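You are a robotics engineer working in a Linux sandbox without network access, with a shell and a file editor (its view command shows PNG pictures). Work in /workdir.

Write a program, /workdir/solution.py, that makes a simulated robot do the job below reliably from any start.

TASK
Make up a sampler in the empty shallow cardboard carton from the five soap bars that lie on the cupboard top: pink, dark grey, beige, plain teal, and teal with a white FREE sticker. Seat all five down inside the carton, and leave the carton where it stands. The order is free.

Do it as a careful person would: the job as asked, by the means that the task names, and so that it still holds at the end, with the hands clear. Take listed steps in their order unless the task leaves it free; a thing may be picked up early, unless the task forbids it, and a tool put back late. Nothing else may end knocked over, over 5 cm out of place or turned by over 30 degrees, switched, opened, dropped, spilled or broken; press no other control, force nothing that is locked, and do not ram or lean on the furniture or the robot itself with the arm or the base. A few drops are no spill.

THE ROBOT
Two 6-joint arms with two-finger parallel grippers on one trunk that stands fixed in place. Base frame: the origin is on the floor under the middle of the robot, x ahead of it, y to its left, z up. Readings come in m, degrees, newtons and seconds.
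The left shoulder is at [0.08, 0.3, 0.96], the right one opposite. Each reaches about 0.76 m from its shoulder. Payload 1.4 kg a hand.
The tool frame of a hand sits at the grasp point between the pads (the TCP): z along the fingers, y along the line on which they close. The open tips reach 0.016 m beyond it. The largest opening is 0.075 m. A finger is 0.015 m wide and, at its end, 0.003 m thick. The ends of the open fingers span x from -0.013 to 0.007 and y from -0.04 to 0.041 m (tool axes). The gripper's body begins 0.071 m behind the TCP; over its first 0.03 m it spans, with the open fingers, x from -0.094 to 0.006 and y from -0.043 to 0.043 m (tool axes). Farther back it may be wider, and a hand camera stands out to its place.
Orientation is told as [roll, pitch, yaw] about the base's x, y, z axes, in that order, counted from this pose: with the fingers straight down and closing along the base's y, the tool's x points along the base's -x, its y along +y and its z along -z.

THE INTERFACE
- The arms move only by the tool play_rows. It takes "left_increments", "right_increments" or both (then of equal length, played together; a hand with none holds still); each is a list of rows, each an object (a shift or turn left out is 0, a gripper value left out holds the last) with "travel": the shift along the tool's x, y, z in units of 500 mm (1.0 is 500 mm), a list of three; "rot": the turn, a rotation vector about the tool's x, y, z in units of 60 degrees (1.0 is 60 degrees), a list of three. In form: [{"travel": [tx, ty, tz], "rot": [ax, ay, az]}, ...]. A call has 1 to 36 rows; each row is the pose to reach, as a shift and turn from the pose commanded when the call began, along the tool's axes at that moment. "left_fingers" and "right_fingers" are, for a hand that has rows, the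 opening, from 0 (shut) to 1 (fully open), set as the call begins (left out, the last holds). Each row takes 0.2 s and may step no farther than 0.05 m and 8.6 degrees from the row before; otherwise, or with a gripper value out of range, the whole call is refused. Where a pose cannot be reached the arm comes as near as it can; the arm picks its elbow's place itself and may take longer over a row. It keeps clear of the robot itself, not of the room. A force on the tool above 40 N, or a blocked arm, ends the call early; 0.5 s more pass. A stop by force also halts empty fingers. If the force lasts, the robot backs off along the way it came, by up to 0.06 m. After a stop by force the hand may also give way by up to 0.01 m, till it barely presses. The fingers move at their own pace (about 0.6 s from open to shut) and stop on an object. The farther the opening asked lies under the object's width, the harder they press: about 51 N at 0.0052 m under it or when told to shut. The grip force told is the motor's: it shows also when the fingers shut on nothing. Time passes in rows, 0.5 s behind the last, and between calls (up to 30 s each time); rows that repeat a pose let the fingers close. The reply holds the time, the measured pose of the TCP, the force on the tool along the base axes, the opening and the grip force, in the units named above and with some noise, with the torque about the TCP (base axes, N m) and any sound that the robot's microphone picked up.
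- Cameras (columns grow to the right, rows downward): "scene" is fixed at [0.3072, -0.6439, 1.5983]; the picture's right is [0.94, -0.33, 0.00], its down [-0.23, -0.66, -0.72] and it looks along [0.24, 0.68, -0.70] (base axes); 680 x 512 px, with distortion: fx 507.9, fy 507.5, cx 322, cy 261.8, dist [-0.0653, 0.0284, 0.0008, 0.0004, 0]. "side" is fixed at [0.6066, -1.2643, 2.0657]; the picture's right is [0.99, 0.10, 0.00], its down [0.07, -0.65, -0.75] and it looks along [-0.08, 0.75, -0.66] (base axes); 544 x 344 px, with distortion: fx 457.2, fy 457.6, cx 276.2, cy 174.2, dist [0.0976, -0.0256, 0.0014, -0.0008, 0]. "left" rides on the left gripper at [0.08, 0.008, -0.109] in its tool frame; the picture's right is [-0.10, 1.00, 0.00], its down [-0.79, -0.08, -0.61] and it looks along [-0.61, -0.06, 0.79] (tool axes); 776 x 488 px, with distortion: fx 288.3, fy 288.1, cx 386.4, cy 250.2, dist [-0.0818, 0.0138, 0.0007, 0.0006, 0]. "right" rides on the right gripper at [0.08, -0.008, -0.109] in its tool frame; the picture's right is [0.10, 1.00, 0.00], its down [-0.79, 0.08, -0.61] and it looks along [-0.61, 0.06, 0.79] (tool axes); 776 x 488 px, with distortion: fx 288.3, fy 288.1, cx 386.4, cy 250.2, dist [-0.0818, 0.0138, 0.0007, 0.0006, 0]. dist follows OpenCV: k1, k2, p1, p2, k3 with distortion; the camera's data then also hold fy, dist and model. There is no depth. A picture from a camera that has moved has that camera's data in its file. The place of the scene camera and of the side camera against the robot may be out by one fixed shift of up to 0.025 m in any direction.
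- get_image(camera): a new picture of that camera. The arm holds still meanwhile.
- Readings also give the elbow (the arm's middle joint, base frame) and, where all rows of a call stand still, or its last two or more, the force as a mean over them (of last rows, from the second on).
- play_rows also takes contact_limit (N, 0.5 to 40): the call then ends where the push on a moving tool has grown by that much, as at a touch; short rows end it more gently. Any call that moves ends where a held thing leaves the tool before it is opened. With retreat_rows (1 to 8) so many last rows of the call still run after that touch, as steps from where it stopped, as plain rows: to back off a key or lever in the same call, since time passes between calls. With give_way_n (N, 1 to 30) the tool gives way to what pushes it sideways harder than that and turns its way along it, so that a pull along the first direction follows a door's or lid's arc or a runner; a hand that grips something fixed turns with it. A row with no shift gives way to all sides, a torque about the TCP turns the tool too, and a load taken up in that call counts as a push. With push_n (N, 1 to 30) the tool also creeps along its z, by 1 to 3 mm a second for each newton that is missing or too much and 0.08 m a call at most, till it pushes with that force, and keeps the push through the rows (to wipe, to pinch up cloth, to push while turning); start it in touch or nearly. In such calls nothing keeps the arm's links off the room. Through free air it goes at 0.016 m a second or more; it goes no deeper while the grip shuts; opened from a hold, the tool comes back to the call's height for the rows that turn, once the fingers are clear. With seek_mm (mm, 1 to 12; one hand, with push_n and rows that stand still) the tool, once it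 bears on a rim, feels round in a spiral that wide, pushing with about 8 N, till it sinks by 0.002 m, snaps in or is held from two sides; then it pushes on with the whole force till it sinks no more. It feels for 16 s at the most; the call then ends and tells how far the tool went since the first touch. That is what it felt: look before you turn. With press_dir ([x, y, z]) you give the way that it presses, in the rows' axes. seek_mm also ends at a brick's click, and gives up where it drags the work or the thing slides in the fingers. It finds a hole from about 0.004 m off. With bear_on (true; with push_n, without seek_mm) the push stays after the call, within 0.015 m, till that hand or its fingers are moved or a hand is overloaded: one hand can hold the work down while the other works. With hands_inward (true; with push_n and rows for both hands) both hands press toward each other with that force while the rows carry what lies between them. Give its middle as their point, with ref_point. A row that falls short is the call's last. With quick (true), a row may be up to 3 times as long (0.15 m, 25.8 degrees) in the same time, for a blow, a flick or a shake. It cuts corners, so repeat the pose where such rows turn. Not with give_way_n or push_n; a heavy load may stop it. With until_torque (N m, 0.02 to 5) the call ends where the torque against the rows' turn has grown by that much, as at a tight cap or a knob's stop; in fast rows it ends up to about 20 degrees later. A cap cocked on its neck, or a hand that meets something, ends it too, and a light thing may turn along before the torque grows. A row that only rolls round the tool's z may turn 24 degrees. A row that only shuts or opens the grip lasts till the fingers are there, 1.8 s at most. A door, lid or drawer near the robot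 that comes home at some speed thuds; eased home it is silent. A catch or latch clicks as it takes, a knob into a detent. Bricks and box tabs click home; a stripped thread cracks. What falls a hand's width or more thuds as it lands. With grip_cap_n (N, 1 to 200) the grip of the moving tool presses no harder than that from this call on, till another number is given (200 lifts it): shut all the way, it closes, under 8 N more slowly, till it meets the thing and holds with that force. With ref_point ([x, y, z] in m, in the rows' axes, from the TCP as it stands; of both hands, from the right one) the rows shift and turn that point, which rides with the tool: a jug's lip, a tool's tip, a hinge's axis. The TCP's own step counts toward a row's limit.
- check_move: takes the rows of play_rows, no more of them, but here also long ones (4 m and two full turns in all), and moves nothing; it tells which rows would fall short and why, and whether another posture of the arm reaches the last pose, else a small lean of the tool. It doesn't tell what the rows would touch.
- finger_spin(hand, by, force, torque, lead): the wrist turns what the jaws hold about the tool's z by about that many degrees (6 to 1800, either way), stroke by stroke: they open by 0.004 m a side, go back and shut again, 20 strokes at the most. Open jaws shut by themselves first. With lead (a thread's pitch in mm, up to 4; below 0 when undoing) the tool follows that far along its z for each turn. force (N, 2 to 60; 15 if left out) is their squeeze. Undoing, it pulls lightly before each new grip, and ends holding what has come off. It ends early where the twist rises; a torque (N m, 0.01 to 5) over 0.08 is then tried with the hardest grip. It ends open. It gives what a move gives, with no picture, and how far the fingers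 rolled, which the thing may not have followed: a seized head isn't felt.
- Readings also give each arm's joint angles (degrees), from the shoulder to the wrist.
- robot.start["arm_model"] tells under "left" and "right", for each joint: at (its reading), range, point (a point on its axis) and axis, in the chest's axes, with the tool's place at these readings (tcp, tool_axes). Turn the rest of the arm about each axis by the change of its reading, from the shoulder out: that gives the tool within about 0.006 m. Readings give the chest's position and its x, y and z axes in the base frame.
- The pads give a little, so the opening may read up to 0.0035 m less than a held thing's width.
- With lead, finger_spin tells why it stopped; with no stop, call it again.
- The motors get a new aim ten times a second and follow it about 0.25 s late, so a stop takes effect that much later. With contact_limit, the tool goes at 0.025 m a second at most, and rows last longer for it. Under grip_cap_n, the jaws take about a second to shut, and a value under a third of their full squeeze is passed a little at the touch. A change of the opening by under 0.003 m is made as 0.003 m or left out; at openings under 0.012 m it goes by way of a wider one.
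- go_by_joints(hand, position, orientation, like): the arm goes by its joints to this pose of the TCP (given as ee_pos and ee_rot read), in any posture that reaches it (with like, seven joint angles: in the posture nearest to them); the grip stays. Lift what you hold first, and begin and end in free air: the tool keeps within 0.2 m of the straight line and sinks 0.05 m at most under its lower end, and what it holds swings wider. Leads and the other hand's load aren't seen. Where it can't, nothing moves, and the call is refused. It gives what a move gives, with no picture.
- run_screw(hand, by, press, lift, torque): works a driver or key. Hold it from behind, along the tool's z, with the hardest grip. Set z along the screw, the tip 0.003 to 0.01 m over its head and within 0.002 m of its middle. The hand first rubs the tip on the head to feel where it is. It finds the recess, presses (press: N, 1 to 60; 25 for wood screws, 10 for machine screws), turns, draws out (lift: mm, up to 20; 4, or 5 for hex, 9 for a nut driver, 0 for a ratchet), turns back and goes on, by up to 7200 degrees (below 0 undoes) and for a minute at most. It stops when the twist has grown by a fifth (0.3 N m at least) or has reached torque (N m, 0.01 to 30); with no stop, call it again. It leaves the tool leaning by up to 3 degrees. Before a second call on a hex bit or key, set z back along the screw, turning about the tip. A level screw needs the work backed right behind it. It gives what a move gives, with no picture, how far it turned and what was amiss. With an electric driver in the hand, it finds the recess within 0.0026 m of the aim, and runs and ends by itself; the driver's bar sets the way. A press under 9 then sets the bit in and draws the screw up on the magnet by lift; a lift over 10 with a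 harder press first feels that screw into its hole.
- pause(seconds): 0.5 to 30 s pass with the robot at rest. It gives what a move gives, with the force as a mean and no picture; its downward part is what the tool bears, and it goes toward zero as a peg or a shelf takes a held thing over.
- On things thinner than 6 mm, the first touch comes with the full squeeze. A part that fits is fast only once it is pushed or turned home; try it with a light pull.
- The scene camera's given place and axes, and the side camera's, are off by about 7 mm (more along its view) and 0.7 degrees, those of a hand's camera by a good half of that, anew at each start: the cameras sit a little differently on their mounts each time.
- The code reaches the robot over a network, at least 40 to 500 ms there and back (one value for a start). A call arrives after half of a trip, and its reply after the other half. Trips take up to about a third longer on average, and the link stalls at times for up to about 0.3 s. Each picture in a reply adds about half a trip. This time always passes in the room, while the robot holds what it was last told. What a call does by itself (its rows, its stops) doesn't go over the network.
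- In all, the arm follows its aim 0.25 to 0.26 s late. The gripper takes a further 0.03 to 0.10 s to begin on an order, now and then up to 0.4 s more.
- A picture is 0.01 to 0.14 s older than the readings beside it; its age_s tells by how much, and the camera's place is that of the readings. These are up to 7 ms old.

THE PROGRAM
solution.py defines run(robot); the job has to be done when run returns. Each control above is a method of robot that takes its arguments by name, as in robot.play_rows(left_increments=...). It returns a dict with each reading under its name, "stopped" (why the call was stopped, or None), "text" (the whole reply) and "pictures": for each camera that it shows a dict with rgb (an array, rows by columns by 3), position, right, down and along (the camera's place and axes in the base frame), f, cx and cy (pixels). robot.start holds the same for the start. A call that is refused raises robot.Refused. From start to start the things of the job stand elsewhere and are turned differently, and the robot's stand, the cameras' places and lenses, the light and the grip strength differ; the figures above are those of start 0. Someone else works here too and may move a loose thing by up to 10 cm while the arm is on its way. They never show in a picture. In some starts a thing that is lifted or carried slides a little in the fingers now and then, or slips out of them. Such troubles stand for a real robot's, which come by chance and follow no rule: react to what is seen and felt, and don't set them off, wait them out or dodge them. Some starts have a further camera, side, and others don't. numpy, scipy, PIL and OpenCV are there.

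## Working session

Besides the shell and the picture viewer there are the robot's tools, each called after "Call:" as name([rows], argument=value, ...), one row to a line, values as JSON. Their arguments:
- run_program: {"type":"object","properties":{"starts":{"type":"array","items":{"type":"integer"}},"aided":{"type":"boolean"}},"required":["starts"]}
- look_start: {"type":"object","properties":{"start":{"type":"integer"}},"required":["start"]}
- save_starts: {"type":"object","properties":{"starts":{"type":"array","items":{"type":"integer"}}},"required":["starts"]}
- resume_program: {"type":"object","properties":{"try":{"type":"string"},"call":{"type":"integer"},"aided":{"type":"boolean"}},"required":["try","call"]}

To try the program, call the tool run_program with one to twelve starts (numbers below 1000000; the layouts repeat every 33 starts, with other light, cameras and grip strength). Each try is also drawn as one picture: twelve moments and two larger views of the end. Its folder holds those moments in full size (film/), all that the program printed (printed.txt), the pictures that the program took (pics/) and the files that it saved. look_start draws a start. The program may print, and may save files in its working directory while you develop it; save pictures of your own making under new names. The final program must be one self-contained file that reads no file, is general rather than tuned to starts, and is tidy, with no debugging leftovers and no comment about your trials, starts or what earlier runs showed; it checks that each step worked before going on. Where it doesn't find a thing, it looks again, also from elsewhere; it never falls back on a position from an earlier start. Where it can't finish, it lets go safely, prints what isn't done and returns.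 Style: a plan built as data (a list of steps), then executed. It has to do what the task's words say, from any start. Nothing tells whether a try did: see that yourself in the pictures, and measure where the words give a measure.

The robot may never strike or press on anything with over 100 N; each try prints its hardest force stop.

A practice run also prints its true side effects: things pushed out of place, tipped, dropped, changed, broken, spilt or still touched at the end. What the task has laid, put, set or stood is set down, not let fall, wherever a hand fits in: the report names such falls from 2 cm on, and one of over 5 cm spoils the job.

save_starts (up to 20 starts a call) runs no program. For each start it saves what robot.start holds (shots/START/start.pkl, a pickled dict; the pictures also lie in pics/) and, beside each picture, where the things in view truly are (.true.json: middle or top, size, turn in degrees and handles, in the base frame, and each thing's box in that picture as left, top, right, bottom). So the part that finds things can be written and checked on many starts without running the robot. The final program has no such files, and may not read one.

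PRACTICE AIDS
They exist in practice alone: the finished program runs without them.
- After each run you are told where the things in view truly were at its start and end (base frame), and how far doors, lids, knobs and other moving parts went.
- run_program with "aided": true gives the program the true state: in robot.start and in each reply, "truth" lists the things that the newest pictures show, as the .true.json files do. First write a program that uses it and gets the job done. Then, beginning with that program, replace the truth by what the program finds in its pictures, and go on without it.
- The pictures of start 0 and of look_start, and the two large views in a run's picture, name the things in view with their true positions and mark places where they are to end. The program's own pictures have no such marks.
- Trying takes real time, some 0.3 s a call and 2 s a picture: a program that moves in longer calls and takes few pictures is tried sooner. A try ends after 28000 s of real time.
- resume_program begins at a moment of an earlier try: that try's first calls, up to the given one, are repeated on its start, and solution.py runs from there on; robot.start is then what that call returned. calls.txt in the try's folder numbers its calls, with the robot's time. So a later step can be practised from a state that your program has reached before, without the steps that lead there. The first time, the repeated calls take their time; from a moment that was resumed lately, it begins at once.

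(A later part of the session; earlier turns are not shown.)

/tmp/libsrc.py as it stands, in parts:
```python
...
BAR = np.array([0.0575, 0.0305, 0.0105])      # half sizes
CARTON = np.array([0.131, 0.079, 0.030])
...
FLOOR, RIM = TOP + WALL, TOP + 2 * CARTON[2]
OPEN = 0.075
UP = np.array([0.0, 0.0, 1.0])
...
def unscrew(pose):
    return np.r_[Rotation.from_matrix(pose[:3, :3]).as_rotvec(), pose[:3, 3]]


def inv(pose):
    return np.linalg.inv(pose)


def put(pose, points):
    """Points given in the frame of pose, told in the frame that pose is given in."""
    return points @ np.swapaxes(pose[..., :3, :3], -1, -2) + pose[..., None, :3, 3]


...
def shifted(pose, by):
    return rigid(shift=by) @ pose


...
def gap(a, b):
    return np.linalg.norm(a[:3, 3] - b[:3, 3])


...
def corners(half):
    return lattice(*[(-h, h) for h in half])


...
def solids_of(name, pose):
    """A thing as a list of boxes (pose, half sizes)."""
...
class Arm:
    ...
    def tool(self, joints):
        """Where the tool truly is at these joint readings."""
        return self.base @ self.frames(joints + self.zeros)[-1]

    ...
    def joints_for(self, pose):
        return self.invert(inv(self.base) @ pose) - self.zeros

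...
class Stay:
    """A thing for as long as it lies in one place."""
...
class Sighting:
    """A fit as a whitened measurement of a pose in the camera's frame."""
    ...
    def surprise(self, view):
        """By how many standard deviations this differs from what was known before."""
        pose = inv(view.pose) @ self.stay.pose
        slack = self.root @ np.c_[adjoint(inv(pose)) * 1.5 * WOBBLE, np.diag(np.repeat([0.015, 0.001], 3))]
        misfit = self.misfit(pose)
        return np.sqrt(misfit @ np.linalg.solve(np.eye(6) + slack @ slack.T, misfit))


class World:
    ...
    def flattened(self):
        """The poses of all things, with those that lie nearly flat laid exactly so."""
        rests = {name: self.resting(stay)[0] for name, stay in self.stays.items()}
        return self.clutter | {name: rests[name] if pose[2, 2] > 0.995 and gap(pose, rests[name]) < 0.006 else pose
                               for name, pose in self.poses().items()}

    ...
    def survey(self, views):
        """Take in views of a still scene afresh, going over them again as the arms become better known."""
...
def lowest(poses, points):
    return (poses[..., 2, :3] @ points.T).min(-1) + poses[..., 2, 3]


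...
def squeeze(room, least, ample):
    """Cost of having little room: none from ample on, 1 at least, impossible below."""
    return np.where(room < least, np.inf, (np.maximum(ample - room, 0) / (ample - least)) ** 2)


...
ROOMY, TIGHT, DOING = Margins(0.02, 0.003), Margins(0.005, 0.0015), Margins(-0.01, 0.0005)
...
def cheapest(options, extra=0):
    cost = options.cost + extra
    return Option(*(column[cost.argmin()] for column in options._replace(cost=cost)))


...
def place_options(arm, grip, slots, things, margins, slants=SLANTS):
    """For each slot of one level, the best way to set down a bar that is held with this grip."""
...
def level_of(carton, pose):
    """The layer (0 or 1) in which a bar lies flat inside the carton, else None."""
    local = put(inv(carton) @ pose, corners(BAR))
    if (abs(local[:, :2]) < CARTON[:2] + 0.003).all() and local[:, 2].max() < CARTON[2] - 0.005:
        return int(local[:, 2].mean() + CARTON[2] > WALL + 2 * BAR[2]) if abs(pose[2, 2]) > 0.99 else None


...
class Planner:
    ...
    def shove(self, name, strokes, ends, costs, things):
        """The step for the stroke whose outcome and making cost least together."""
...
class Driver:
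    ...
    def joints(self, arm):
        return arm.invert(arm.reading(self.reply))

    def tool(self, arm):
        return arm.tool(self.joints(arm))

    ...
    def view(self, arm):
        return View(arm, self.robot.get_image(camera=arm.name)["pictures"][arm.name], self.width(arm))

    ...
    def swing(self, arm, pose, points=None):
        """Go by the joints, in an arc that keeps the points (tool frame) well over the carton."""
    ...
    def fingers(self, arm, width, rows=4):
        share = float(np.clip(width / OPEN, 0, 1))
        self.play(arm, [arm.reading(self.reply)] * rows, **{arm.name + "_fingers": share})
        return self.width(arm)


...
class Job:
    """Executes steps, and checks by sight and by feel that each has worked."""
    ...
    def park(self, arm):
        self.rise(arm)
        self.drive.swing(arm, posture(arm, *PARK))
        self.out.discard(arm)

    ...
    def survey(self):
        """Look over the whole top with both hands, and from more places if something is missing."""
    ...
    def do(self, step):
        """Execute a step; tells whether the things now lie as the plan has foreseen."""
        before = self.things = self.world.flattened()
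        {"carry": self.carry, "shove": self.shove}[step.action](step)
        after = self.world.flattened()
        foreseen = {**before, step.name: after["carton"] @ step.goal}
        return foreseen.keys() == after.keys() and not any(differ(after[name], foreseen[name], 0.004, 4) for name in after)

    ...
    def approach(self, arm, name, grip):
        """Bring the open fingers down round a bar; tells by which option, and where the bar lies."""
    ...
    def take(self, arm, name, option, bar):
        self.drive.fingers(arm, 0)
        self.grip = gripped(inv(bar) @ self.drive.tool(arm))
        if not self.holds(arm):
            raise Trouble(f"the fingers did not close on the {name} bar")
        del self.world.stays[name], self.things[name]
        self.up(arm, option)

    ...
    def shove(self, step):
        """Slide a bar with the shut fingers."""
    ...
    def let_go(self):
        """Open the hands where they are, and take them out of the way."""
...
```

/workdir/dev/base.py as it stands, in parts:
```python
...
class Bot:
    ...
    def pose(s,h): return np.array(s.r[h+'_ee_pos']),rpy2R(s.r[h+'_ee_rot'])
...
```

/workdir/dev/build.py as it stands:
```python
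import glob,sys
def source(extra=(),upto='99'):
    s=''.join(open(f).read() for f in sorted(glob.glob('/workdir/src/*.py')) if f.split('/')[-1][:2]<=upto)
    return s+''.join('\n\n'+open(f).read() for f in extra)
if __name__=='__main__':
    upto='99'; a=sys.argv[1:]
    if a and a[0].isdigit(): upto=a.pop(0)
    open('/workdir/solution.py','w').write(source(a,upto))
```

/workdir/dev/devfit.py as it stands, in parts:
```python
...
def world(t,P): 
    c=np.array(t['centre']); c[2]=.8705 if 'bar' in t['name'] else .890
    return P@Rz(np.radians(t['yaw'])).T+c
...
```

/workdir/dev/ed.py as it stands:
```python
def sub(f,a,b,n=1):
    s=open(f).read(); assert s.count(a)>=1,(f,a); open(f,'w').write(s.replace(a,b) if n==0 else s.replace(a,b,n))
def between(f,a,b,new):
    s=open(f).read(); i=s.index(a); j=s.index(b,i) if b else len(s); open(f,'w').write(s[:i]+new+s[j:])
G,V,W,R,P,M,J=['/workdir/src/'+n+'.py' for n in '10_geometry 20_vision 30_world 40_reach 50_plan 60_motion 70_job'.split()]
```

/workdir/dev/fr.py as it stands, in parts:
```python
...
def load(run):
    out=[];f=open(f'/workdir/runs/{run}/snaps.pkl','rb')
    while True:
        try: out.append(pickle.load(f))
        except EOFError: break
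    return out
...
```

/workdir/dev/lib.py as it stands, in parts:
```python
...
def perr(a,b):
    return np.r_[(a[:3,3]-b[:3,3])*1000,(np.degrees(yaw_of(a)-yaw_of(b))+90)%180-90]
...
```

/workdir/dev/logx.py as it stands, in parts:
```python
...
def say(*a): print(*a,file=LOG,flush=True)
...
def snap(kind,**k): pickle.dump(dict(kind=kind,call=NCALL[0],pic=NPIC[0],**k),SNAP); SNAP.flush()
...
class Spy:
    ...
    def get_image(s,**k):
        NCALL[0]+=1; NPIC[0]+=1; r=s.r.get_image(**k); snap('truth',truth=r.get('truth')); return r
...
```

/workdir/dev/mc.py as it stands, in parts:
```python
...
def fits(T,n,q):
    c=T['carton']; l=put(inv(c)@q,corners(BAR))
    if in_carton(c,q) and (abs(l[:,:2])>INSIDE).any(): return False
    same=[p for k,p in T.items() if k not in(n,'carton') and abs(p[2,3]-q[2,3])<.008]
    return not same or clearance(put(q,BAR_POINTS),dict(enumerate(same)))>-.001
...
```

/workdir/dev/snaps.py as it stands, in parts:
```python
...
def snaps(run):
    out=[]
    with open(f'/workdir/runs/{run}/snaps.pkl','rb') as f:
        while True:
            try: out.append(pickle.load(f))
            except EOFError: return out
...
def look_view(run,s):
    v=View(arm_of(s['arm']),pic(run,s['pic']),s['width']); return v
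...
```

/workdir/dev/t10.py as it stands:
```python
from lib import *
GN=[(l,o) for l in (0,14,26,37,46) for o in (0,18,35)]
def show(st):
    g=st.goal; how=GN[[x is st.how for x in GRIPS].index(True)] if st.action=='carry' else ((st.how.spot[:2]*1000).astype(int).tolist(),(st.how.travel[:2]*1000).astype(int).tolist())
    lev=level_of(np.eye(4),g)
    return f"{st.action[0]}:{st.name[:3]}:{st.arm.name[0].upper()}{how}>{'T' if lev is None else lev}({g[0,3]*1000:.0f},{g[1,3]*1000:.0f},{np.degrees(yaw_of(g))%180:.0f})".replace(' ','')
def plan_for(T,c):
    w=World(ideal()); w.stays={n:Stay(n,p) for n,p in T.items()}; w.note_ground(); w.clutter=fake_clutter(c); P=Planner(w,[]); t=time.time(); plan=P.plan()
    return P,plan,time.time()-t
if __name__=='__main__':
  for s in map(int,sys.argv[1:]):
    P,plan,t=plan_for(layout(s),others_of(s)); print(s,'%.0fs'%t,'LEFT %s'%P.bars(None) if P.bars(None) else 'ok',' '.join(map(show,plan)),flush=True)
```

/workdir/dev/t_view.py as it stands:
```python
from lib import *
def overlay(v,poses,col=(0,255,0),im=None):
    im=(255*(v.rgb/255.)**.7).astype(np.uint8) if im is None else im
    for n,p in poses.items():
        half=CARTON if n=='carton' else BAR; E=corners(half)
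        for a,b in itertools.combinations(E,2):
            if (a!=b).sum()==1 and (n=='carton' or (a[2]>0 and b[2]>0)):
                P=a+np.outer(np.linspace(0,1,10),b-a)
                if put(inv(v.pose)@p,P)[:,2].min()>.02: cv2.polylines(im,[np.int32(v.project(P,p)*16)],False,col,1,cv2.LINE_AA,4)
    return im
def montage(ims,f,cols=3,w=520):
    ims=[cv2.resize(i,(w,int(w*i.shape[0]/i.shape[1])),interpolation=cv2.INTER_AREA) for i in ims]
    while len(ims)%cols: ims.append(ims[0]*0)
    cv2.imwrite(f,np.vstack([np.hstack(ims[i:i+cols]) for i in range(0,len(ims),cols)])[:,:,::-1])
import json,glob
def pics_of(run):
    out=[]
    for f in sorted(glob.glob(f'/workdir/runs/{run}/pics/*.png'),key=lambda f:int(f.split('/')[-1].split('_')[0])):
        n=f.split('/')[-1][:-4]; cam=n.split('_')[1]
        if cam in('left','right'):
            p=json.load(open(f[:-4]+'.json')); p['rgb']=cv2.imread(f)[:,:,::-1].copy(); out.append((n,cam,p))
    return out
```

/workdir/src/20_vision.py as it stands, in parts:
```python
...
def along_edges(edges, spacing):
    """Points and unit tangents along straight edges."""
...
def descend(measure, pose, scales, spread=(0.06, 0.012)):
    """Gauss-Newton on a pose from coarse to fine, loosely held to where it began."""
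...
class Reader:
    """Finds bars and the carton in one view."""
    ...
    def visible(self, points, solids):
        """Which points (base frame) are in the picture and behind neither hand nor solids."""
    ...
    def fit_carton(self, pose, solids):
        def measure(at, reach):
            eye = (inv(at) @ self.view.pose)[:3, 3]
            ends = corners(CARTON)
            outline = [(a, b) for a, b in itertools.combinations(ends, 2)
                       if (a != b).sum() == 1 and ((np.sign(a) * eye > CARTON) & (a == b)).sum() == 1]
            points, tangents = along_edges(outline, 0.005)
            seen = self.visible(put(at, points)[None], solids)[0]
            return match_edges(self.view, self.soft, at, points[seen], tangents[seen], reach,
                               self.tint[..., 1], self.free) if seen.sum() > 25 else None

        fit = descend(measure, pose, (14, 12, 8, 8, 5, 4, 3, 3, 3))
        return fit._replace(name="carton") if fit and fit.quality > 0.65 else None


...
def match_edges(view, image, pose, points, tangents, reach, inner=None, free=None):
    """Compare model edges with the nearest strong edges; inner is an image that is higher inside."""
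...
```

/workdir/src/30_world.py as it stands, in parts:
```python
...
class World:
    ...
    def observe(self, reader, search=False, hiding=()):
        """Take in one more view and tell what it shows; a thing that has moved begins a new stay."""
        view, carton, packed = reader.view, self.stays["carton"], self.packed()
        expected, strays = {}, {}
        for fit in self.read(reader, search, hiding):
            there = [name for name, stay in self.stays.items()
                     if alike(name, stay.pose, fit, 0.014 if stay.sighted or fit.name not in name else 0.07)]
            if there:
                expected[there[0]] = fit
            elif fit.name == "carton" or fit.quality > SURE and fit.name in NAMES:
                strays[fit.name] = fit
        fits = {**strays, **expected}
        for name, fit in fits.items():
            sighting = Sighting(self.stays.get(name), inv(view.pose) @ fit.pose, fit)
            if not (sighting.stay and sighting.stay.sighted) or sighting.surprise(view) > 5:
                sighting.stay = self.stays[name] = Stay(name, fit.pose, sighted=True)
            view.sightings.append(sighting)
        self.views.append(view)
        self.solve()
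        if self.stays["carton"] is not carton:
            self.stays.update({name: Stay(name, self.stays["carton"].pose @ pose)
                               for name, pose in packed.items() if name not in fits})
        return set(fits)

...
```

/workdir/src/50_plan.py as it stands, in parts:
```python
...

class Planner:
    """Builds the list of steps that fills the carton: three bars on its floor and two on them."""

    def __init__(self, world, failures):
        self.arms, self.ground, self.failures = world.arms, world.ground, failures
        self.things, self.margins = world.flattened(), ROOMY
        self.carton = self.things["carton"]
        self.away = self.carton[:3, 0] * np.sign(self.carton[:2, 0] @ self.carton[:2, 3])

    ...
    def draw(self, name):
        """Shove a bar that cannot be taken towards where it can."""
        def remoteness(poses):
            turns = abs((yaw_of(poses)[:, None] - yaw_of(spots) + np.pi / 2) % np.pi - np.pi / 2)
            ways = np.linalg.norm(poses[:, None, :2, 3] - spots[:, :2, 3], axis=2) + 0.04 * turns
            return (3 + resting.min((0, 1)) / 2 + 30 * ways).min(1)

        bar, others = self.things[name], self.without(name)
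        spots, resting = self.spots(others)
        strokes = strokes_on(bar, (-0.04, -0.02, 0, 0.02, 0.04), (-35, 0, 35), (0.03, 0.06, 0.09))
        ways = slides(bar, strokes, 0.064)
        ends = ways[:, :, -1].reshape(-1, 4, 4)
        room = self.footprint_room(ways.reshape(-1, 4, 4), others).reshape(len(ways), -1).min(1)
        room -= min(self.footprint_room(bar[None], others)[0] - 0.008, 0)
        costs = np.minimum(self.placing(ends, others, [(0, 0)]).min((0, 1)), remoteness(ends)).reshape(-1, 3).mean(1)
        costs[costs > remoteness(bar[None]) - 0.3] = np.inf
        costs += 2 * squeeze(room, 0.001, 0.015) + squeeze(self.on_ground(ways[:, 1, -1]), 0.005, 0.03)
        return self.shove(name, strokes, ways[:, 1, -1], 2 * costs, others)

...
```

```bash
cd /workdir/dev; cat > t14.py <<'E'
from snaps import *
def fitc(self,pose,solids,scales,spread,rim=False):
    def measure(at, reach):
        eye = (inv(at) @ self.view.pose)[:3, 3]
        ends = corners(CARTON)
        outline = [(a, b) for a, b in itertools.combinations(ends, 2)
                   if (a != b).sum() == 1 and ((np.sign(a) * eye > CARTON) & (a == b)).sum() == 1]
        points, tangents = along_edges(outline, 0.005)
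        seen = self.visible(put(at, points)[None], solids)[0]
        return match_edges(self.view, self.soft, at, points[seen], tangents[seen], reach,
                           self.tint[..., 1], self.free) if seen.sum() > 25 else None
    return descend(measure, pose, scales, spread)
VAR=[((14, 12, 8, 8, 5, 4, 3, 3, 3),(0.06,0.012)),((14, 12, 8, 8, 5, 4, 3, 3, 3),(0.01,0.004)),((6,5, 4, 3, 3, 3),(0.01,0.004))]
rows=[];ids=[]
for run in sys.argv[1:]:
    for s in snaps(run):
        if s['kind']!='look': continue
        v=look_view(run,s); r=Reader(v)
        hid=[] if s['grip'] is None else [(v.arm.tool(v.joints)@inv(s['grip']),BAR+.003)]
        solids=[b for n,p in s['before'].items() if n!='carton' for b in solids_of(n,p[0])]+hid
        row=[]; st=Stay('carton',s['before']['carton'][0])
        for m in VAR:
            f=fitc(r,st.pose,solids,*m)
            if f and f.quality>.65: row+=[f.quality,Sighting(st,inv(v.pose)@f.pose,f).surprise(v),gap(f.pose,st.pose)*1000]
            else: row+=[np.nan]*3
        rows.append(row); ids.append((run,s['call']))
rows=np.array(rows); print(len(rows),np.isfinite(rows).sum(0)); print(np.nanpercentile(rows,[5,25,50,75,95,100],axis=0))
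for i,r in zip(ids,rows):
    if np.nanmax(np.r_[r[1::3],0])>4.8: print(i,r)
E
export OMP_NUM_THREADS=1 OPENBLAS_NUM_THREADS=1; (python3 t14.py 019_start49 019_start2 019_start10 019_start11 016_start1 016_start5 016_start6 016_start7 016_start4 > /tmp/a.txt &  python3 t14.py 018_start16 018_start8 018_start9 017_start3 017_start4 017_start0 017_start17 > /tmp/b.txt; wait); cat /tmp/a.txt /tmp/b.txt
```

```text
276 [251 251 251 245 245 245 245 245 245]
[[ 0.72  0.73  0.86  0.72  0.68  0.74  0.72  0.71  0.75]
 [ 0.82  1.26  1.94  0.82  1.16  1.79  0.83  1.18  1.79]
 [ 0.88  1.71  2.84  0.87  1.56  2.41  0.88  1.53  2.33]
 [ 0.93  2.43  4.93  0.91  2.21  3.46  0.92  2.12  3.39]
 [ 0.96  4.6   9.3   0.96  3.57  6.21  0.96  3.44  6.11]
 [ 1.   30.47 50.28  1.    4.68  8.94  1.    4.67  8.96]]
('016_start1', 37) [0.82 5.65 6.99  nan  nan  nan  nan  nan  nan]
('016_start1', 45) [ 0.82  8.03 23.86  0.72  2.25  4.43  0.73  1.33  2.19]
('016_start1', 56) [ 0.87 14.01 22.85   nan   nan   nan   nan   nan   nan]
('016_start6', 96) [0.82 5.41 7.68 0.76 2.85 3.13 0.75 3.29 3.4 ]
('016_start7', 62) [ 0.82  6.05 30.96  0.77  4.23  8.94  0.77  4.47  8.96]
('016_start7', 75) [0.96 5.93 9.89 0.74 3.57 5.89 0.77 4.67 6.53]
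('016_start4', 81) [ 0.75 23.6  45.62   nan   nan   nan   nan   nan   nan]
('016_start4', 84) [ 0.82 30.47 50.28   nan   nan   nan   nan   nan   nan]
('016_start4', 228) [ 0.73 25.86 46.4    nan   nan   nan   nan   nan   nan]
301 [285 285 285 283 283 283 283 283 283]
[[ 0.74  0.63  0.86  0.74  0.62  0.84  0.74  0.6   0.79]
 [ 0.84  1.11  1.88  0.85  1.06  1.68  0.85  1.07  1.66]
 [ 0.91  1.64  2.99  0.91  1.59  2.39  0.91  1.54  2.35]
 [ 0.95  2.24  4.23  0.95  2.06  3.47  0.95  2.01  3.32]
 [ 0.98  3.75  7.99  0.98  3.17  5.11  0.98  2.91  4.91]
 [ 1.   10.24 19.3   1.    7.67 13.77  1.    6.67 13.8 ]]
('018_start16', 127) [ 0.92  7.34 17.2   0.85  6.67 13.77  0.87  6.67 13.8 ]
('018_start16', 175) [0.88 4.86 8.06 0.87 4.84 7.99 0.96 0.77 1.03]
('018_start9', 46) [ 0.89  5.41 11.11  0.96  4.74  8.37  0.94  4.42  8.7 ]
('018_start9', 183) [ 0.83  7.88 19.3   0.72  2.46  6.25  0.72  1.24  1.84]
('017_start0', 34) [0.73 6.15 9.11 0.76 5.91 8.38 0.77 5.87 8.2 ]
('017_start0', 64) [ 0.82  7.68 13.25  0.8   7.67 12.81  0.92  4.86  7.96]
('017_start17', 88) [ 0.9  10.24 15.67   nan   nan   nan   nan   nan   nan]
```

```bash
cd /workdir/dev; python3 snaps.py 016_start4; cat > t15.py <<'E'
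from snaps import *
ims=[]
for a in sys.argv[1:]:
    run,c=a.split(':'); s=[x for x in snaps(run) if x['kind']=='look' and x['call']==int(c)][0]; v=look_view(run,s); r=Reader(v)
    hid=[] if s['grip'] is None else [(v.arm.tool(v.joints)@inv(s['grip']),BAR+.003)]
    f=r.fit_carton(s['before']['carton'][0],hid); print(perr(f.pose,s['before']['carton'][0]),np.degrees(unscrew(inv(s['before']['carton'][0])@f.pose)[:3]))
    ims+=[overlay(v,{'carton':s['before']['carton'][0]}),overlay(v,{'carton':f.pose})]
montage(ims,'/workdir/view/a.png',2,700)
E
python3 t15.py 016_start1:56 017_start17:88 018_start9:183
```

```text
#7 (0.624, -0.063, 0.891, 165.0); #81 (0.674, -0.066, 0.891, 169.0); #99 (0.66, -0.055, 0.891, 170.0); #140 (0.661, -0.055, 0.891, 170.0); #228 (0.724, -0.061, 0.891, 172.0); 
[ 14.88 -17.25   1.82   4.98] [-0.38  0.04  4.98]
[11.35  6.57  8.57 -3.67] [-0.09 -1.9  -3.7 ]
[-9.18 16.98 -0.14  1.07] [-1.6  -0.04  1.07]
```

View /workdir/view/a.png

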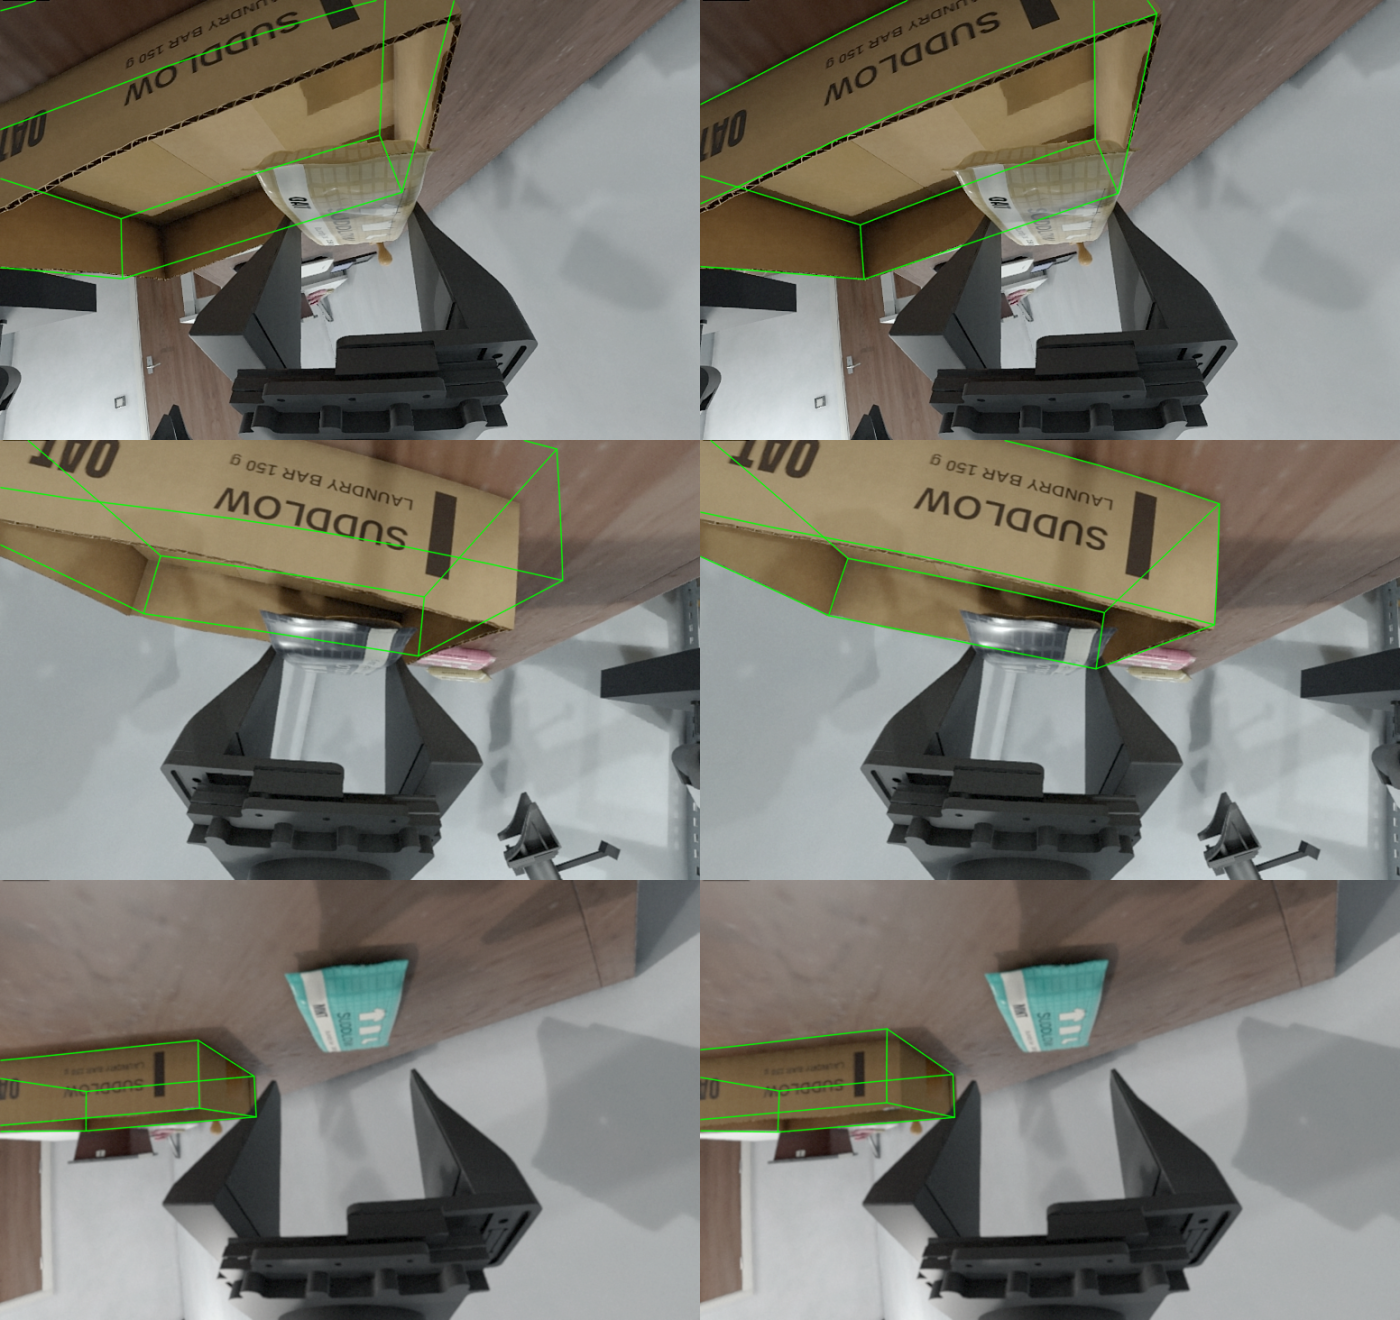

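```bash
cd /workdir/dev; python3 - <<'E'
from ed import *
sub(V,'''        fit = descend(measure, pose, (14, 12, 8, 8, 5, 4, 3, 3, 3))
        return fit._replace(name="carton") if fit and fit.quality > 0.65 else None
''','''        fits = (descend(measure, pose, (6, 5, 4, 3, 3, 3), (0.01, 0.004)),
                descend(measure, pose, (14, 12, 8, 8, 5, 4, 3, 3, 3)))
        near, far = (fit.quality if fit and fit.quality > 0.65 else 0 for fit in fits)
        return fits[int(far > near + 0.15)]._replace(name="carton") if near or far else None
''')
sub(W,'''            if not (sighting.stay and sighting.stay.sighted) or sighting.surprise(view) > 5:
''','''            known = sighting.stay and sighting.stay.sighted
            if not known or sighting.surprise(view) > (5 if fit.quality > 0.85 else 8):
''')
E
cd ../runs; grep -A7 -E "^STEP.* s:.*>T" 01[6-9]*/log.txt | grep -E "STEP|done|TROUBLE|stroke" | cut -c1-200
```

```text
016_start5/log.txt:STEP #127 t=284 s:pla:L([32,27],[-89,5])>T(211,10,30)
016_start5/log.txt-  up w 0.0000 -5,1,-11 0,0,0 1,0,1 | stroke 5,-1,-2 0,1,-2 -2,1,-1 -1,0,-1
016_start5/log.txt-  done False (215,18,-19|22) carton (624,77,889|87)
016_start5/log.txt-STEP #148 t=315 c:pla:L(46,0)>1(62,0,105)
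017_start0/log.txt:STEP #293 t=667 s:pla:L([29,30],[-89,-1])>T(18,245,115)
017_start0/log.txt-  up w 0.0000 -6,0,-12 -1,0,-3 1,0,-1 | stroke 4,0,0 0,0,-2 -1,0,-2 0,0,-2
017_start0/log.txt-  done False (5,250,-20|-76) carton (669,15,890|7)
017_start0/log.txt:STEP #314 t=732 s:pla:L([-34,48],[-14,-88])>T(4,188,138)
017_start0/log.txt-  up w 0.0000 1,-1,-1 1,-1,14 | stroke 3,11,-3 -2,-4,-3 -3,-4,-2 -1,-1,-1
017_start0/log.txt-  done False (15,200,-20|-39) carton (669,15,890|7)
017_start0/log.txt-STEP #333 t=779 c:pla:L(46,0)>1(-47,0,90)
017_start0/log.txt:STEP #409 t=889 s:sti:R([12,-40],[-47,76])>T(-66,-253,43)
017_start0/log.txt-  up w 0.0000 -5,0,-12 2,2,11 -1,0,-1 | stroke 4,-3,0 -1,0,-1 0,-1,-1 -1,1,-1
017_start0/log.txt-  done False (-74,-258,-19|50) carton (669,16,890|7)
017_start0/log.txt-STEP #430 t=914 c:sti:R(46,0)>1(-53,0,75)
017_start16/log.txt:STEP #498 t=1196 s:dar:R([-41,-42],[31,57])>T(-246,150,69)
017_start16/log.txt-  up w 0.0000 0,2,-17 0,0,0 1,0,7 | stroke -2,-2,-4 0,1,0 0,-1,0
017_start16/log.txt-  done False (-256,157,-19|-107) carton (636,35,889|133)
017_start16/log.txt-STEP #515 t=1399 c:dar:R(46,35)>1(-37,0,90)
017_start16/log.txt:STEP #618 t=2117 s:pla:L([2,42],[61,-21])>T(21,-161,61)
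017_start16/log.txt-  up w 0.0000 -4,-3,-18 0,-1,-1 0,-1,0 | stroke -1,4,-2 0,-1,1 3,1,3 1,1,-5
017_start16/log.txt-  done False (32,-144,-20|60) carton (635,35,890|133)
017_start16/log.txt-STEP #638 t=2342 s:dar:L([-20,22],[26,-29])>1(-63,1,89)
017_start17/log.txt:STEP #399 t=753 s:pla:L([-1,42],[-38,-11])>T(71,-253,174)
017_start17/log.txt-  up w 0.0000 -2,0,-3 0,0,-1 -1,-1,-1 | stroke 3,4,-4 -2,0,-3 -2,-1,-3
017_start17/log.txt-  done False (68,-257,-20|-0) carton (691,-78,889|159)
017_start17/log.txt-STEP #418 t=774 c:pla:L(46,18)>T(218,-150,61)
017_start3/log.txt:STEP #267 t=551 s:pla:L([-26,53],[-19,-61])>T(63,164,115)
017_start3/log.txt-  up w 0.0000 -1,-3,-2 0,-2,9 | stroke 5,13,-3 -1,-3,-3 -2,-2,-3 -2,-4,-2
017_start3/log.txt-  done False (74,164,-20|-65) carton (628,-23,890|10)
017_start3/log.txt-STEP #288 t=579 c:pla:L(46,35)>1(-65,-7,90)
017_start4/log.txt:STEP #204 t=486 s:pla:L([28,32],[-89,-6])>T(29,-171,141)
017_start4/log.txt-  up w 0.0000 -7,1,-15 0,0,0 0,-1,1 | stroke 4,2,-1 0,0,-1 0,-1,0 1,1,1
017_start4/log.txt-  done False (42,-172,-19|119) carton (625,-67,890|164)
017_start4/log.txt:STEP #226 t=531 s:pla:L([22,36],[-38,11])>T(70,-171,135)
017_start4/log.txt-  up w 0.0000 -1,0,-5 -1,0,4 2,1,7 | stroke 3,-2,-5 -3,0,-4 -2,1,-2
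017_start4/log.txt-  done False (67,-166,-19|141) carton (625,-67,890|164)
017_start4/log.txt-STEP #246 t=574 c:pla:L(37,0)>T(137,-177,36)
017_start4/log.txt:STEP #310 t=673 s:bei:L([0,57],[-45,-77])>T(107,-250,131)
017_start4/log.txt-  up w 0.0000 -3,-1,-7 0,-1,8 | stroke -1,3,-1 1,0,1 1,1,1 1,0,1
017_start4/log.txt-  done False (97,-267,-19|-50) carton (625,-68,890|164)
017_start4/log.txt-STEP #330 t=705 c:bei:L(46,0)>1(38,-17,180)
018_start16/log.txt:STEP #274 t=502 s:dar:R([-54,-21],[11,27])>T(-243,188,69)
018_start16/log.txt-  up w 0.0000 3,0,-1 -1,1,0 1,0,5 | stroke -2,-3,-2 -1,0,-1
018_start16/log.txt-  done False (-248,191,-18|-109) carton (647,28,889|132)
018_start16/log.txt-STEP #293 t=526 c:dar:R(46,35)>1(56,0,90)
018_start8/log.txt:STEP #156 t=268 s:pla:L([31,-47],[0,29])>T(135,-151,42)
018_start8/log.txt-  up w 0.0000 -1,3,-11 0,2,-1 1,0,2 | stroke -1,-3,-3 0,0,3 0,0,3
018_start8/log.txt-  TROUBLE #175 Outdated the plain teal bar did not slide w 0.0747
018_start8/log.txt-STEP #177 t=294 c:pla:L(46,35)>1(-47,-7,90)
018_start9/log.txt:STEP #155 t=366 s:pla:L([-32,48],[-11,-58])>T(246,126,97)
018_start9/log.txt-  up w 0.0000 0,-3,3 0,-1,9 1,0,2 | stroke 2,12,-4 -2,-5,-4 -1,1,-4 -3,-5,-4
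018_start9/log.txt-  done False (261,121,-22|-84) carton (567,-44,891|38)
018_start9/log.txt-STEP #176 t=395 c:pla:L(46,35)>1(-65,0,90)
019_start11/log.txt:STEP #238 t=506 s:pla:L([-23,-44],[-77,45])>T(147,223,168)
019_start11/log.txt-  up w 0.0000 -1,0,0 1,-1,0 0,1,-2 | stroke 1,-2,-2 -1,0,3 -1,-1,3 -1,1,-2 0,1,-1 1,0,0
019_start11/log.txt-  TROUBLE #262 Outdated the plain teal bar did not slide w 0.0749
019_start11/log.txt-STEP #264 t=539 c:pla:L(46,35)>1(-65,-7,90)
019_start2/log.txt:STEP #141 t=297 s:pla:L([26,-15],[-89,-6])>T(183,-140,127)
019_start2/log.txt-  up w 0.0000 -9,2,-20 -2,1,0 1,-1,0 | stroke 1,1,2 1,1,3 3,-1,4 0,0,4 2,0,4 3,-1,4 2,0,3
019_start2/log.txt-  done False (185,-159,-19|-58) carton (452,-32,890|90)
019_start2/log.txt-STEP #166 t=344 c:pla:L(37,35)>1(62,-0,105)
019_start49/log.txt:STEP #312 t=736 s:dar:R([-54,-21],[11,27])>T(-258,188,69)
019_start49/log.txt-  up w 0.0000 0,2,-4 0,-1,1 0,0,1 | stroke -2,0,2 2,-1,2 0,-2,2
019_start49/log.txt-  TROUBLE #331 Outdated the dark grey bar did not slide w 0.0748
019_start49/log.txt-STEP #333 t=773 c:dar:R(46,35)>1(56,-7,90)
```

```bash
cd /workdir/dev; python3 - <<'E'
from ed import *
sub(P,'''class Planner:''','''def squareness(bar, strokes, ends):
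    """Cosine of the angle at which each stroke meets the side of the bar when that has reached its end."""
    outward = np.trunc(strokes.spot @ bar[:3, :3] / BAR * 1.001)
    return -np.einsum("nij,nj,ni->n", ends[:, :3, :3], outward, strokes.travel) / np.linalg.norm(strokes.travel, axis=1)


class Planner:''')
sub(P,'''        return self.shove(name, strokes, ways[:, 1, -1], 2 * costs, others)''','''        costs += squeeze(squareness(bar, strokes, ways[:, 1, -1]), 0.45, 0.8)
        return self.shove(name, strokes, ways[:, 1, -1], 2 * costs, others)''')
E
cat mc2.py; cat mc.py; export OMP_NUM_THREADS=1 OPENBLAS_NUM_THREADS=1; time (python3 mc2.py 0 40 > /tmp/a.txt &  python3 mc2.py 40 80 > /tmp/b.txt; wait); cat /tmp/a.txt /tmp/b.txt | cut -c1-200 | tail -40
```

```text
from mc import *
def trial(seed,verbose=False):
    rng=np.random.default_rng(seed); s=int(rng.integers(20)); T=layout(s); cl=fake_clutter(others_of(s)); w=World(ideal()); w.clutter=cl
    w.stays={n:Stay(n,p) for n,p in T.items()}; w.note_ground(); name=NAMES[rng.choice(5,p=[.1,.2,.15,.4,.15])]
    T={n:T[n] for n in ('carton',name)}; p=T[name]
    while True:
        if seed%2: a=rng.uniform(0,2*np.pi); d=np.r_[np.cos(a),np.sin(a),0]*rng.uniform(.05,.1)
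        else: d=(T['carton']-p)[:3,3]*(1,1,0)*rng.uniform(.1,.8)+np.r_[rng.normal(0,.02,2),0]
        q=flat(*(p[:3,3]+d),rng.uniform(0,np.pi))
        if not in_carton(T['carton'],q) and clearance(put(q,BAR_POINTS),{'carton':T['carton'],**cl})>.003 and q[0,3]<.76: break
    T[name]=q0=q; log=[]; t0=time.time()
    for k in range(9):
        w.stays={n:Stay(n,p) for n,p in T.items()}; w.note_ground(); P=Planner(w,[]); st=None
        for P.margins in (ROOMY,TIGHT):
            ok=np.isfinite(P.picking(name).min())
            st=None if ok else P.draw(name)
            if ok or st: break
        if not st: break
        st=st[0]; log.append(show(st)); d=np.cross(UP,st.how.travel)/np.linalg.norm(st.how.travel)
        T[name]=slides(T[name],Stroke((st.how.spot+d*rng.normal(0,.003))[None],st.how.travel[None]*.95),.064*np.exp(rng.normal(0,.2)))[0,1,-1]
    f=lambda c:'(%.0f,%.0f|%.0f)'%(*c[:2,3]*1000,np.degrees(yaw_of(c))%180)
    if not ok or verbose: print(seed,'L%d'%s,'carton',f(T['carton']),name,f(q0),'->',f(T[name]),len(log),'ok' if ok else 'FAIL','%.0fs'%(time.time()-t0),flush=True)
    return ok,len(log),T,w,name
if __name__=='__main__':
    R=[trial(s)[:2] for s in range(*map(int,sys.argv[1:]))]; print('ok',np.mean([r[0] for r in R]),'strokes',np.bincount([r[1] for r in R]))
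from t10 import *
def gen(seed):
    rng=np.random.default_rng(seed); s=int(rng.integers(20)) if seed%2 else int(rng.choice([0,17,3,4,16,5,6,13,19,9])); T0=layout(s); c=others_of(s); cl=fake_clutter(c)
    while True:
        T={}; off=np.r_[rng.uniform(-.015,.015,2),0]
        for n in sorted(T0,key=lambda n:n!='carton'):
            for _ in range(200):
                p=T0[n]; q=flat(*(p[:3,3]+off+np.r_[rng.uniform(-.02,.02,2)*(1 if n=='carton' else 2),0]),rng.uniform(-np.pi,np.pi))
                if n=='carton' or (not in_carton(T['carton'],q) and clearance(put(q,BAR_POINTS),{**T,**cl})>.02 and q[0,3]<.75): T[n]=q; break
        if len(T)==6: return s,T,c,rng
def fits(T,n,q):
    c=T['carton']; l=put(inv(c)@q,corners(BAR))
    if in_carton(c,q) and (abs(l[:,:2])>INSIDE).any(): return False
    same=[p for k,p in T.items() if k not in(n,'carton') and abs(p[2,3]-q[2,3])<.008]
    return not same or clearance(put(q,BAR_POINTS),dict(enumerate(same)))>-.001
def sim(seed,verbose=False):
    s,T,c,rng=gen(seed); log=[]; t0=time.time(); w=World(ideal()); w.clutter=fake_clutter(c); c0=T['carton']; tmax=0
    w.stays={n:Stay(n,p) for n,p in T.items()}; w.note_ground()
    for k in range(36):
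        w.stays={n:Stay(n,p) for n,p in T.items()}; P=Planner(w,[])
        if not P.bars(None): break
        t=time.time(); st=P.next_steps(); tight=P.margins is TIGHT; tmax=max(tmax,time.time()-t)
        if not st: break
        st=st[0]; log.append('!'*tight+show(st)); goal=T['carton']@st.goal
        for _ in range(50):
            if st.action=='carry': q=flat(*(goal[:3,3]+np.r_[rng.normal(0,.003,2),0]),yaw_of(goal)+rng.normal(0,.03))
            else:
                inside=in_carton(T['carton'],goal); d=np.cross(UP,st.how.travel)/np.linalg.norm(st.how.travel)
                tr=st.how.travel*(1+rng.normal(-.003,.002)/np.linalg.norm(st.how.travel))+d*rng.normal(0,.002)
                q=slides(T[st.name],Stroke((st.how.spot+d*rng.normal(0,.002))[None],tr[None]),(.02 if inside else .064)*np.exp(rng.normal(0,.2)))[0,1,-1]
            if fits(T,st.name,q): break
        else: q=goal
        lev=level_of(T['carton'],T[st.name]); row=P.row(lev) if st.action=='shove' and lev is not None else []
        P.things[st.name]=q; P.close_up(row); T={n:P.things[n] for n in T}
    left=[n for n in NAMES if level_of(T['carton'],T[n]) is None]
    print(seed,'L%d'%s,'carton(%.0f,%.0f|%.0f)'%(*c0[:2,3]*1000,np.degrees(yaw_of(c0))),'%.0fs max%.0fs'%(time.time()-t0,tmax),len(log),'FAIL '+str(left) if left else 'ok','tight'*any('!' in l for l in log),' '.join(log) if left or verbose or len(log)>20 else '',flush=True)
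    return T,w
if __name__=='__main__':
    a=sys.argv[1:]
    if a[0]=='v': 
        for seed in a[1:]: sim(int(seed),True)
    else:
        for seed in range(*map(int,a)): sim(seed)
ok 1.0 strokes [29 10  0  0  0  1]
62 L8 carton (500,-40|90) plain teal (638,20|79) -> (651,39|86) 1 FAIL 7s
69 L1 carton (556,73|22) plain teal (738,303|86) -> (693,233|94) 1 FAIL 2s
ok 0.95 strokes [27 10  1  2]
real	0m43.094s
user	0m59.076s
sys	0m3.420s
```

```bash
cd /workdir/dev; python3 - <<'E'
from ed import *
sub(P,"costs += squeeze(squareness(bar, strokes, ways[:, 1, -1]), 0.45, 0.8)","costs += 2 * np.maximum(0.8 - squareness(bar, strokes, ways[:, 1, -1]), 0)")
E
export OMP_NUM_THREADS=1 OPENBLAS_NUM_THREADS=1; time (python3 mc2.py 0 80 > /tmp/a.txt &  python3 mc2.py 80 160 > /tmp/b.txt; wait); cat /tmp/a.txt /tmp/b.txt | cut -c1-200 | tail -40;  time (python3 mc.py 0 8 > /tmp/a.txt &  python3 mc.py 8 16 > /tmp/b.txt; wait); cat /tmp/a.txt /tmp/b.txt | cut -c1-200
```

```text
62 L8 carton (500,-40|90) plain teal (638,20|79) -> (651,39|86) 1 FAIL 9s
ok 0.9875 strokes [56 19  2  2  1]
ok 1.0 strokes [54 24  2]
0 L19 carton(392,-99|149) 16s max6s 5 ok  
1 L9 carton(604,-68|-28) 9s max2s 6 ok  
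2 L19 carton(396,-85|82) 13s max5s 5 ok  
3 L16 carton(624,39|-24) 15s max4s 12 ok  
4 L13 carton(561,24|-44) 11s max3s 6 ok  
5 L13 carton(578,-12|-42) 16s max3s 9 ok  
6 L16 carton(619,62|48) 8s max2s 6 ok  
7 L18 carton(533,-44|6) 11s max4s 5 ok  
8 L13 carton(603,14|-39) 8s max2s 6 ok  
9 L8 carton(505,-28|150) 14s max4s 6 ok  
10 L13 carton(554,15|-131) 11s max3s 6 ok  
11 L2 carton(431,-51|154) 16s max5s 6 ok  
12 L6 carton(576,-6|-97) 8s max3s 5 ok  
13 L17 carton(691,-81|161) 15s max3s 15 ok  
14 L17 carton(700,-61|17) 13s max8s 2 FAIL ['pink', 'beige', 'plain teal'] tight !c:dar:R(46,0)>0(-60,-6,180) !c:sti:R(46,0)>1(-52,-9,15)
15 L18 carton(505,-20|-127) 13s max4s 5 ok  
real	2m3.308s
user	2m50.722s
sys	0m16.104s

real	1m40.678s
user	3m12.631s
sys	0m5.413s
```

```bash
cd /workdir/runs; grep -B3 "held thing left" 01[1-9]*/log.txt | grep -E "TROUBLE|  up" | cut -c1-170; echo; for f in 01[6-9]*/log.txt; do echo $f $(grep -c "^STEP.* c:" $f) $(grep -c "held thing left" $f); done; cd ../dev; python3 - <<'E'
from fr import *
for run in ('019_start49','019_start10','019_start11','018_start16','018_start8','018_start9'):
    R=[s for s in load(run) if s['kind']=='rows']
    for i,s in enumerate(R):
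        if s['reply']['stopped']:
            n=[k for k in s['args'] if 'incre' in k][0].split('_')[0]; j=max(k for k in range(i) if R[k]['args'].get(n+'_fingers')==0)
            print(run,s['call'],'dt',s['reply']['t']-R[j]['reply']['t'],'move',(np.array(s['reply'][n+'_ee_pos'])-R[j]['reply'][n+'_ee_pos'])*1000,[ (round(r['reply']['t']-R[j]['reply']['t'],1),r['reply'][n+'_width'],r['reply'][n+'_gripper_force']) for r in R[j:i+1]])
E
```

```text
016_start4/log.txt-  up w 0.0605 -8,0,-25 
016_start4/log.txt:  TROUBLE #241 Trouble the right arm was stopped: stopped in row 5 (right hand): the held thing left the tool; the commanded pose is  w 0.0000
017_start0/log.txt-  up w 0.0605  
017_start0/log.txt:  TROUBLE #441 Trouble the right arm was stopped: stopped in row 3 (right hand): the held thing left the tool; the commanded pose is  w 0.0000
017_start16/log.txt-  up w 0.0605 -7,-5,-26 
017_start16/log.txt:  TROUBLE #367 Trouble the right arm was stopped: stopped in row 6 (right hand): the held thing left the tool; the commanded pose is  w 0.0000
017_start16/log.txt-  up w 0.0605 -5,0,-27 -2,0,-1 
017_start16/log.txt:  TROUBLE #471 Trouble the left arm was stopped: stopped in row 8 (left hand): the held thing left the tool; the commanded pose is no w 0.0000
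017_start16/log.txt-  up w 0.0605 -8,0,-19 
017_start16/log.txt:  TROUBLE #529 Trouble the right arm was stopped: stopped in row 6 (right hand): the held thing left the tool; the commanded pose is  w 0.0000
017_start17/log.txt-  up w 0.0603 -7,2,-17 
017_start17/log.txt:  TROUBLE #46 Trouble the right arm was stopped: stopped in row 6 (right hand): the held thing left the tool; the commanded pose is  w 0.0000
019_start10/log.txt-  up w 0.0605 -7,0,-16 
019_start10/log.txt:  TROUBLE #197 Trouble the left arm was stopped: stopped in row 4 (left hand): the held thing left the tool; the commanded pose is no w 0.0000
019_start11/log.txt-  up w 0.0605 -6,-1,-4 1,-1,-1 
019_start11/log.txt:  TROUBLE #76 Trouble the right arm was stopped: stopped in row 5 (right hand): the held thing left the tool; the commanded pose is  w 0.0000
019_start11/log.txt-  up w 0.0605  
019_start11/log.txt:  TROUBLE #116 Trouble the left arm was stopped: stopped in row 3 (left hand): the held thing left the tool; the commanded pose is no w 0.0067
019_start49/log.txt-  up w 0.0605 -4,0,-5 -1,0,-2 
019_start49/log.txt:  TROUBLE #153 Trouble the left arm was stopped: stopped in row 6 (left hand): the held thing left the tool; the commanded pose is no w 0.0000

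016_start1/log.txt 5 0
016_start3/log.txt 5 0
016_start4/log.txt 5 1
016_start5/log.txt 5 0
016_start6/log.txt 5 0
016_start7/log.txt 5 0
017_start0/log.txt 7 1
017_start16/log.txt 16 3
017_start17/log.txt 10 1
017_start3/log.txt 5 0
017_start4/log.txt 6 0
018_start16/log.txt 5 0
018_start8/log.txt 5 0
018_start9/log.txt 5 0
019_start10/log.txt 7 1
019_start11/log.txt 7 2
019_start2/log.txt 5 0
019_start49/log.txt 7 1
019_start49 153 dt 6.600000000000023 move [ 46.7 -90.9 113.2] [(0.0, 0.0605, 53.8), (1.7, 0.0605, 54.0), (3.6, 0.0605, 54.1), (6.6, 0.0, 42.1)]
019_start10 197 dt 3.3000000000000114 move [ 5.4 -1.1 81.1] [(0.0, 0.0605, 57.0), (1.3, 0.0605, 56.5), (3.3, 0.0, 43.4)]
019_start11 76 dt 5.099999999999994 move [ 54.8  60.6 105.2] [(0.0, 0.0605, 53.0), (1.2, 0.0605, 52.8), (2.7, 0.0605, 52.8), (5.1, 0.0, 39.4)]
019_start11 116 dt 1.3000000000000114 move [ 0.7 -1.8 31.2] [(0.0, 0.0605, 53.3), (1.3, 0.0067, 0.0)]
```

```bash
cd /workdir/dev; cat > dropx.py <<'E'
def run(robot):
    robot=Spy(robot); job=Job(robot); job.survey(); rng=np.random.default_rng(int(abs(job.world.stays['pink'].pose[0,3])*1e6))
    plan=[s for s in Planner(job.world,[]).plan() if s.action=='carry' and level_of(np.eye(4),s.goal) is not None]
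    c=job.world.stays['carton'].pose; first=int(rng.integers(0,3))
    for k,st in enumerate(plan[:first+2]):
        try:
            if k<first: job.do(st); continue
            job.things=job.world.flattened(); arm=st.arm
            o,bar=job.approach(arm,st.name,st.how); job.take(arm,st.name,o,bar)
            opt=cheapest(place_options(arm,job.grip,(c@st.goal)[None],{'carton':c},DOING))
            begin,end=job.drive.joints(arm),arm.joints_for(opt.over); want=rng.uniform(-.025,.04)
            for sh in np.linspace(0,1,60):
                t=arm.tool(begin+sh*(end-begin)); p=(inv(c)@t@inv(job.grip))[:2,3]
                if (CARTON[:2]-abs(p)).min()>want: break
            t=shifted(t,max(RIM+.035-lowest(t,job.load()),0)*UP)
            job.drive.swing(arm,t,job.load()); job.drive.fingers(arm,OPEN); job.grip=None
            say('DROP',st.name,'inside by %.0f'%(want*1000))
            job.park(arm); robot.get_image(camera='scene')
            n=NPIC[0]; job.survey(); snap('drop',name=st.name,first=n,last=NPIC[0])
        except Trouble as e: say('trouble',e); job.let_go()
E
python3 build.py logx.py dropx.py
```

```text
(no output)
```

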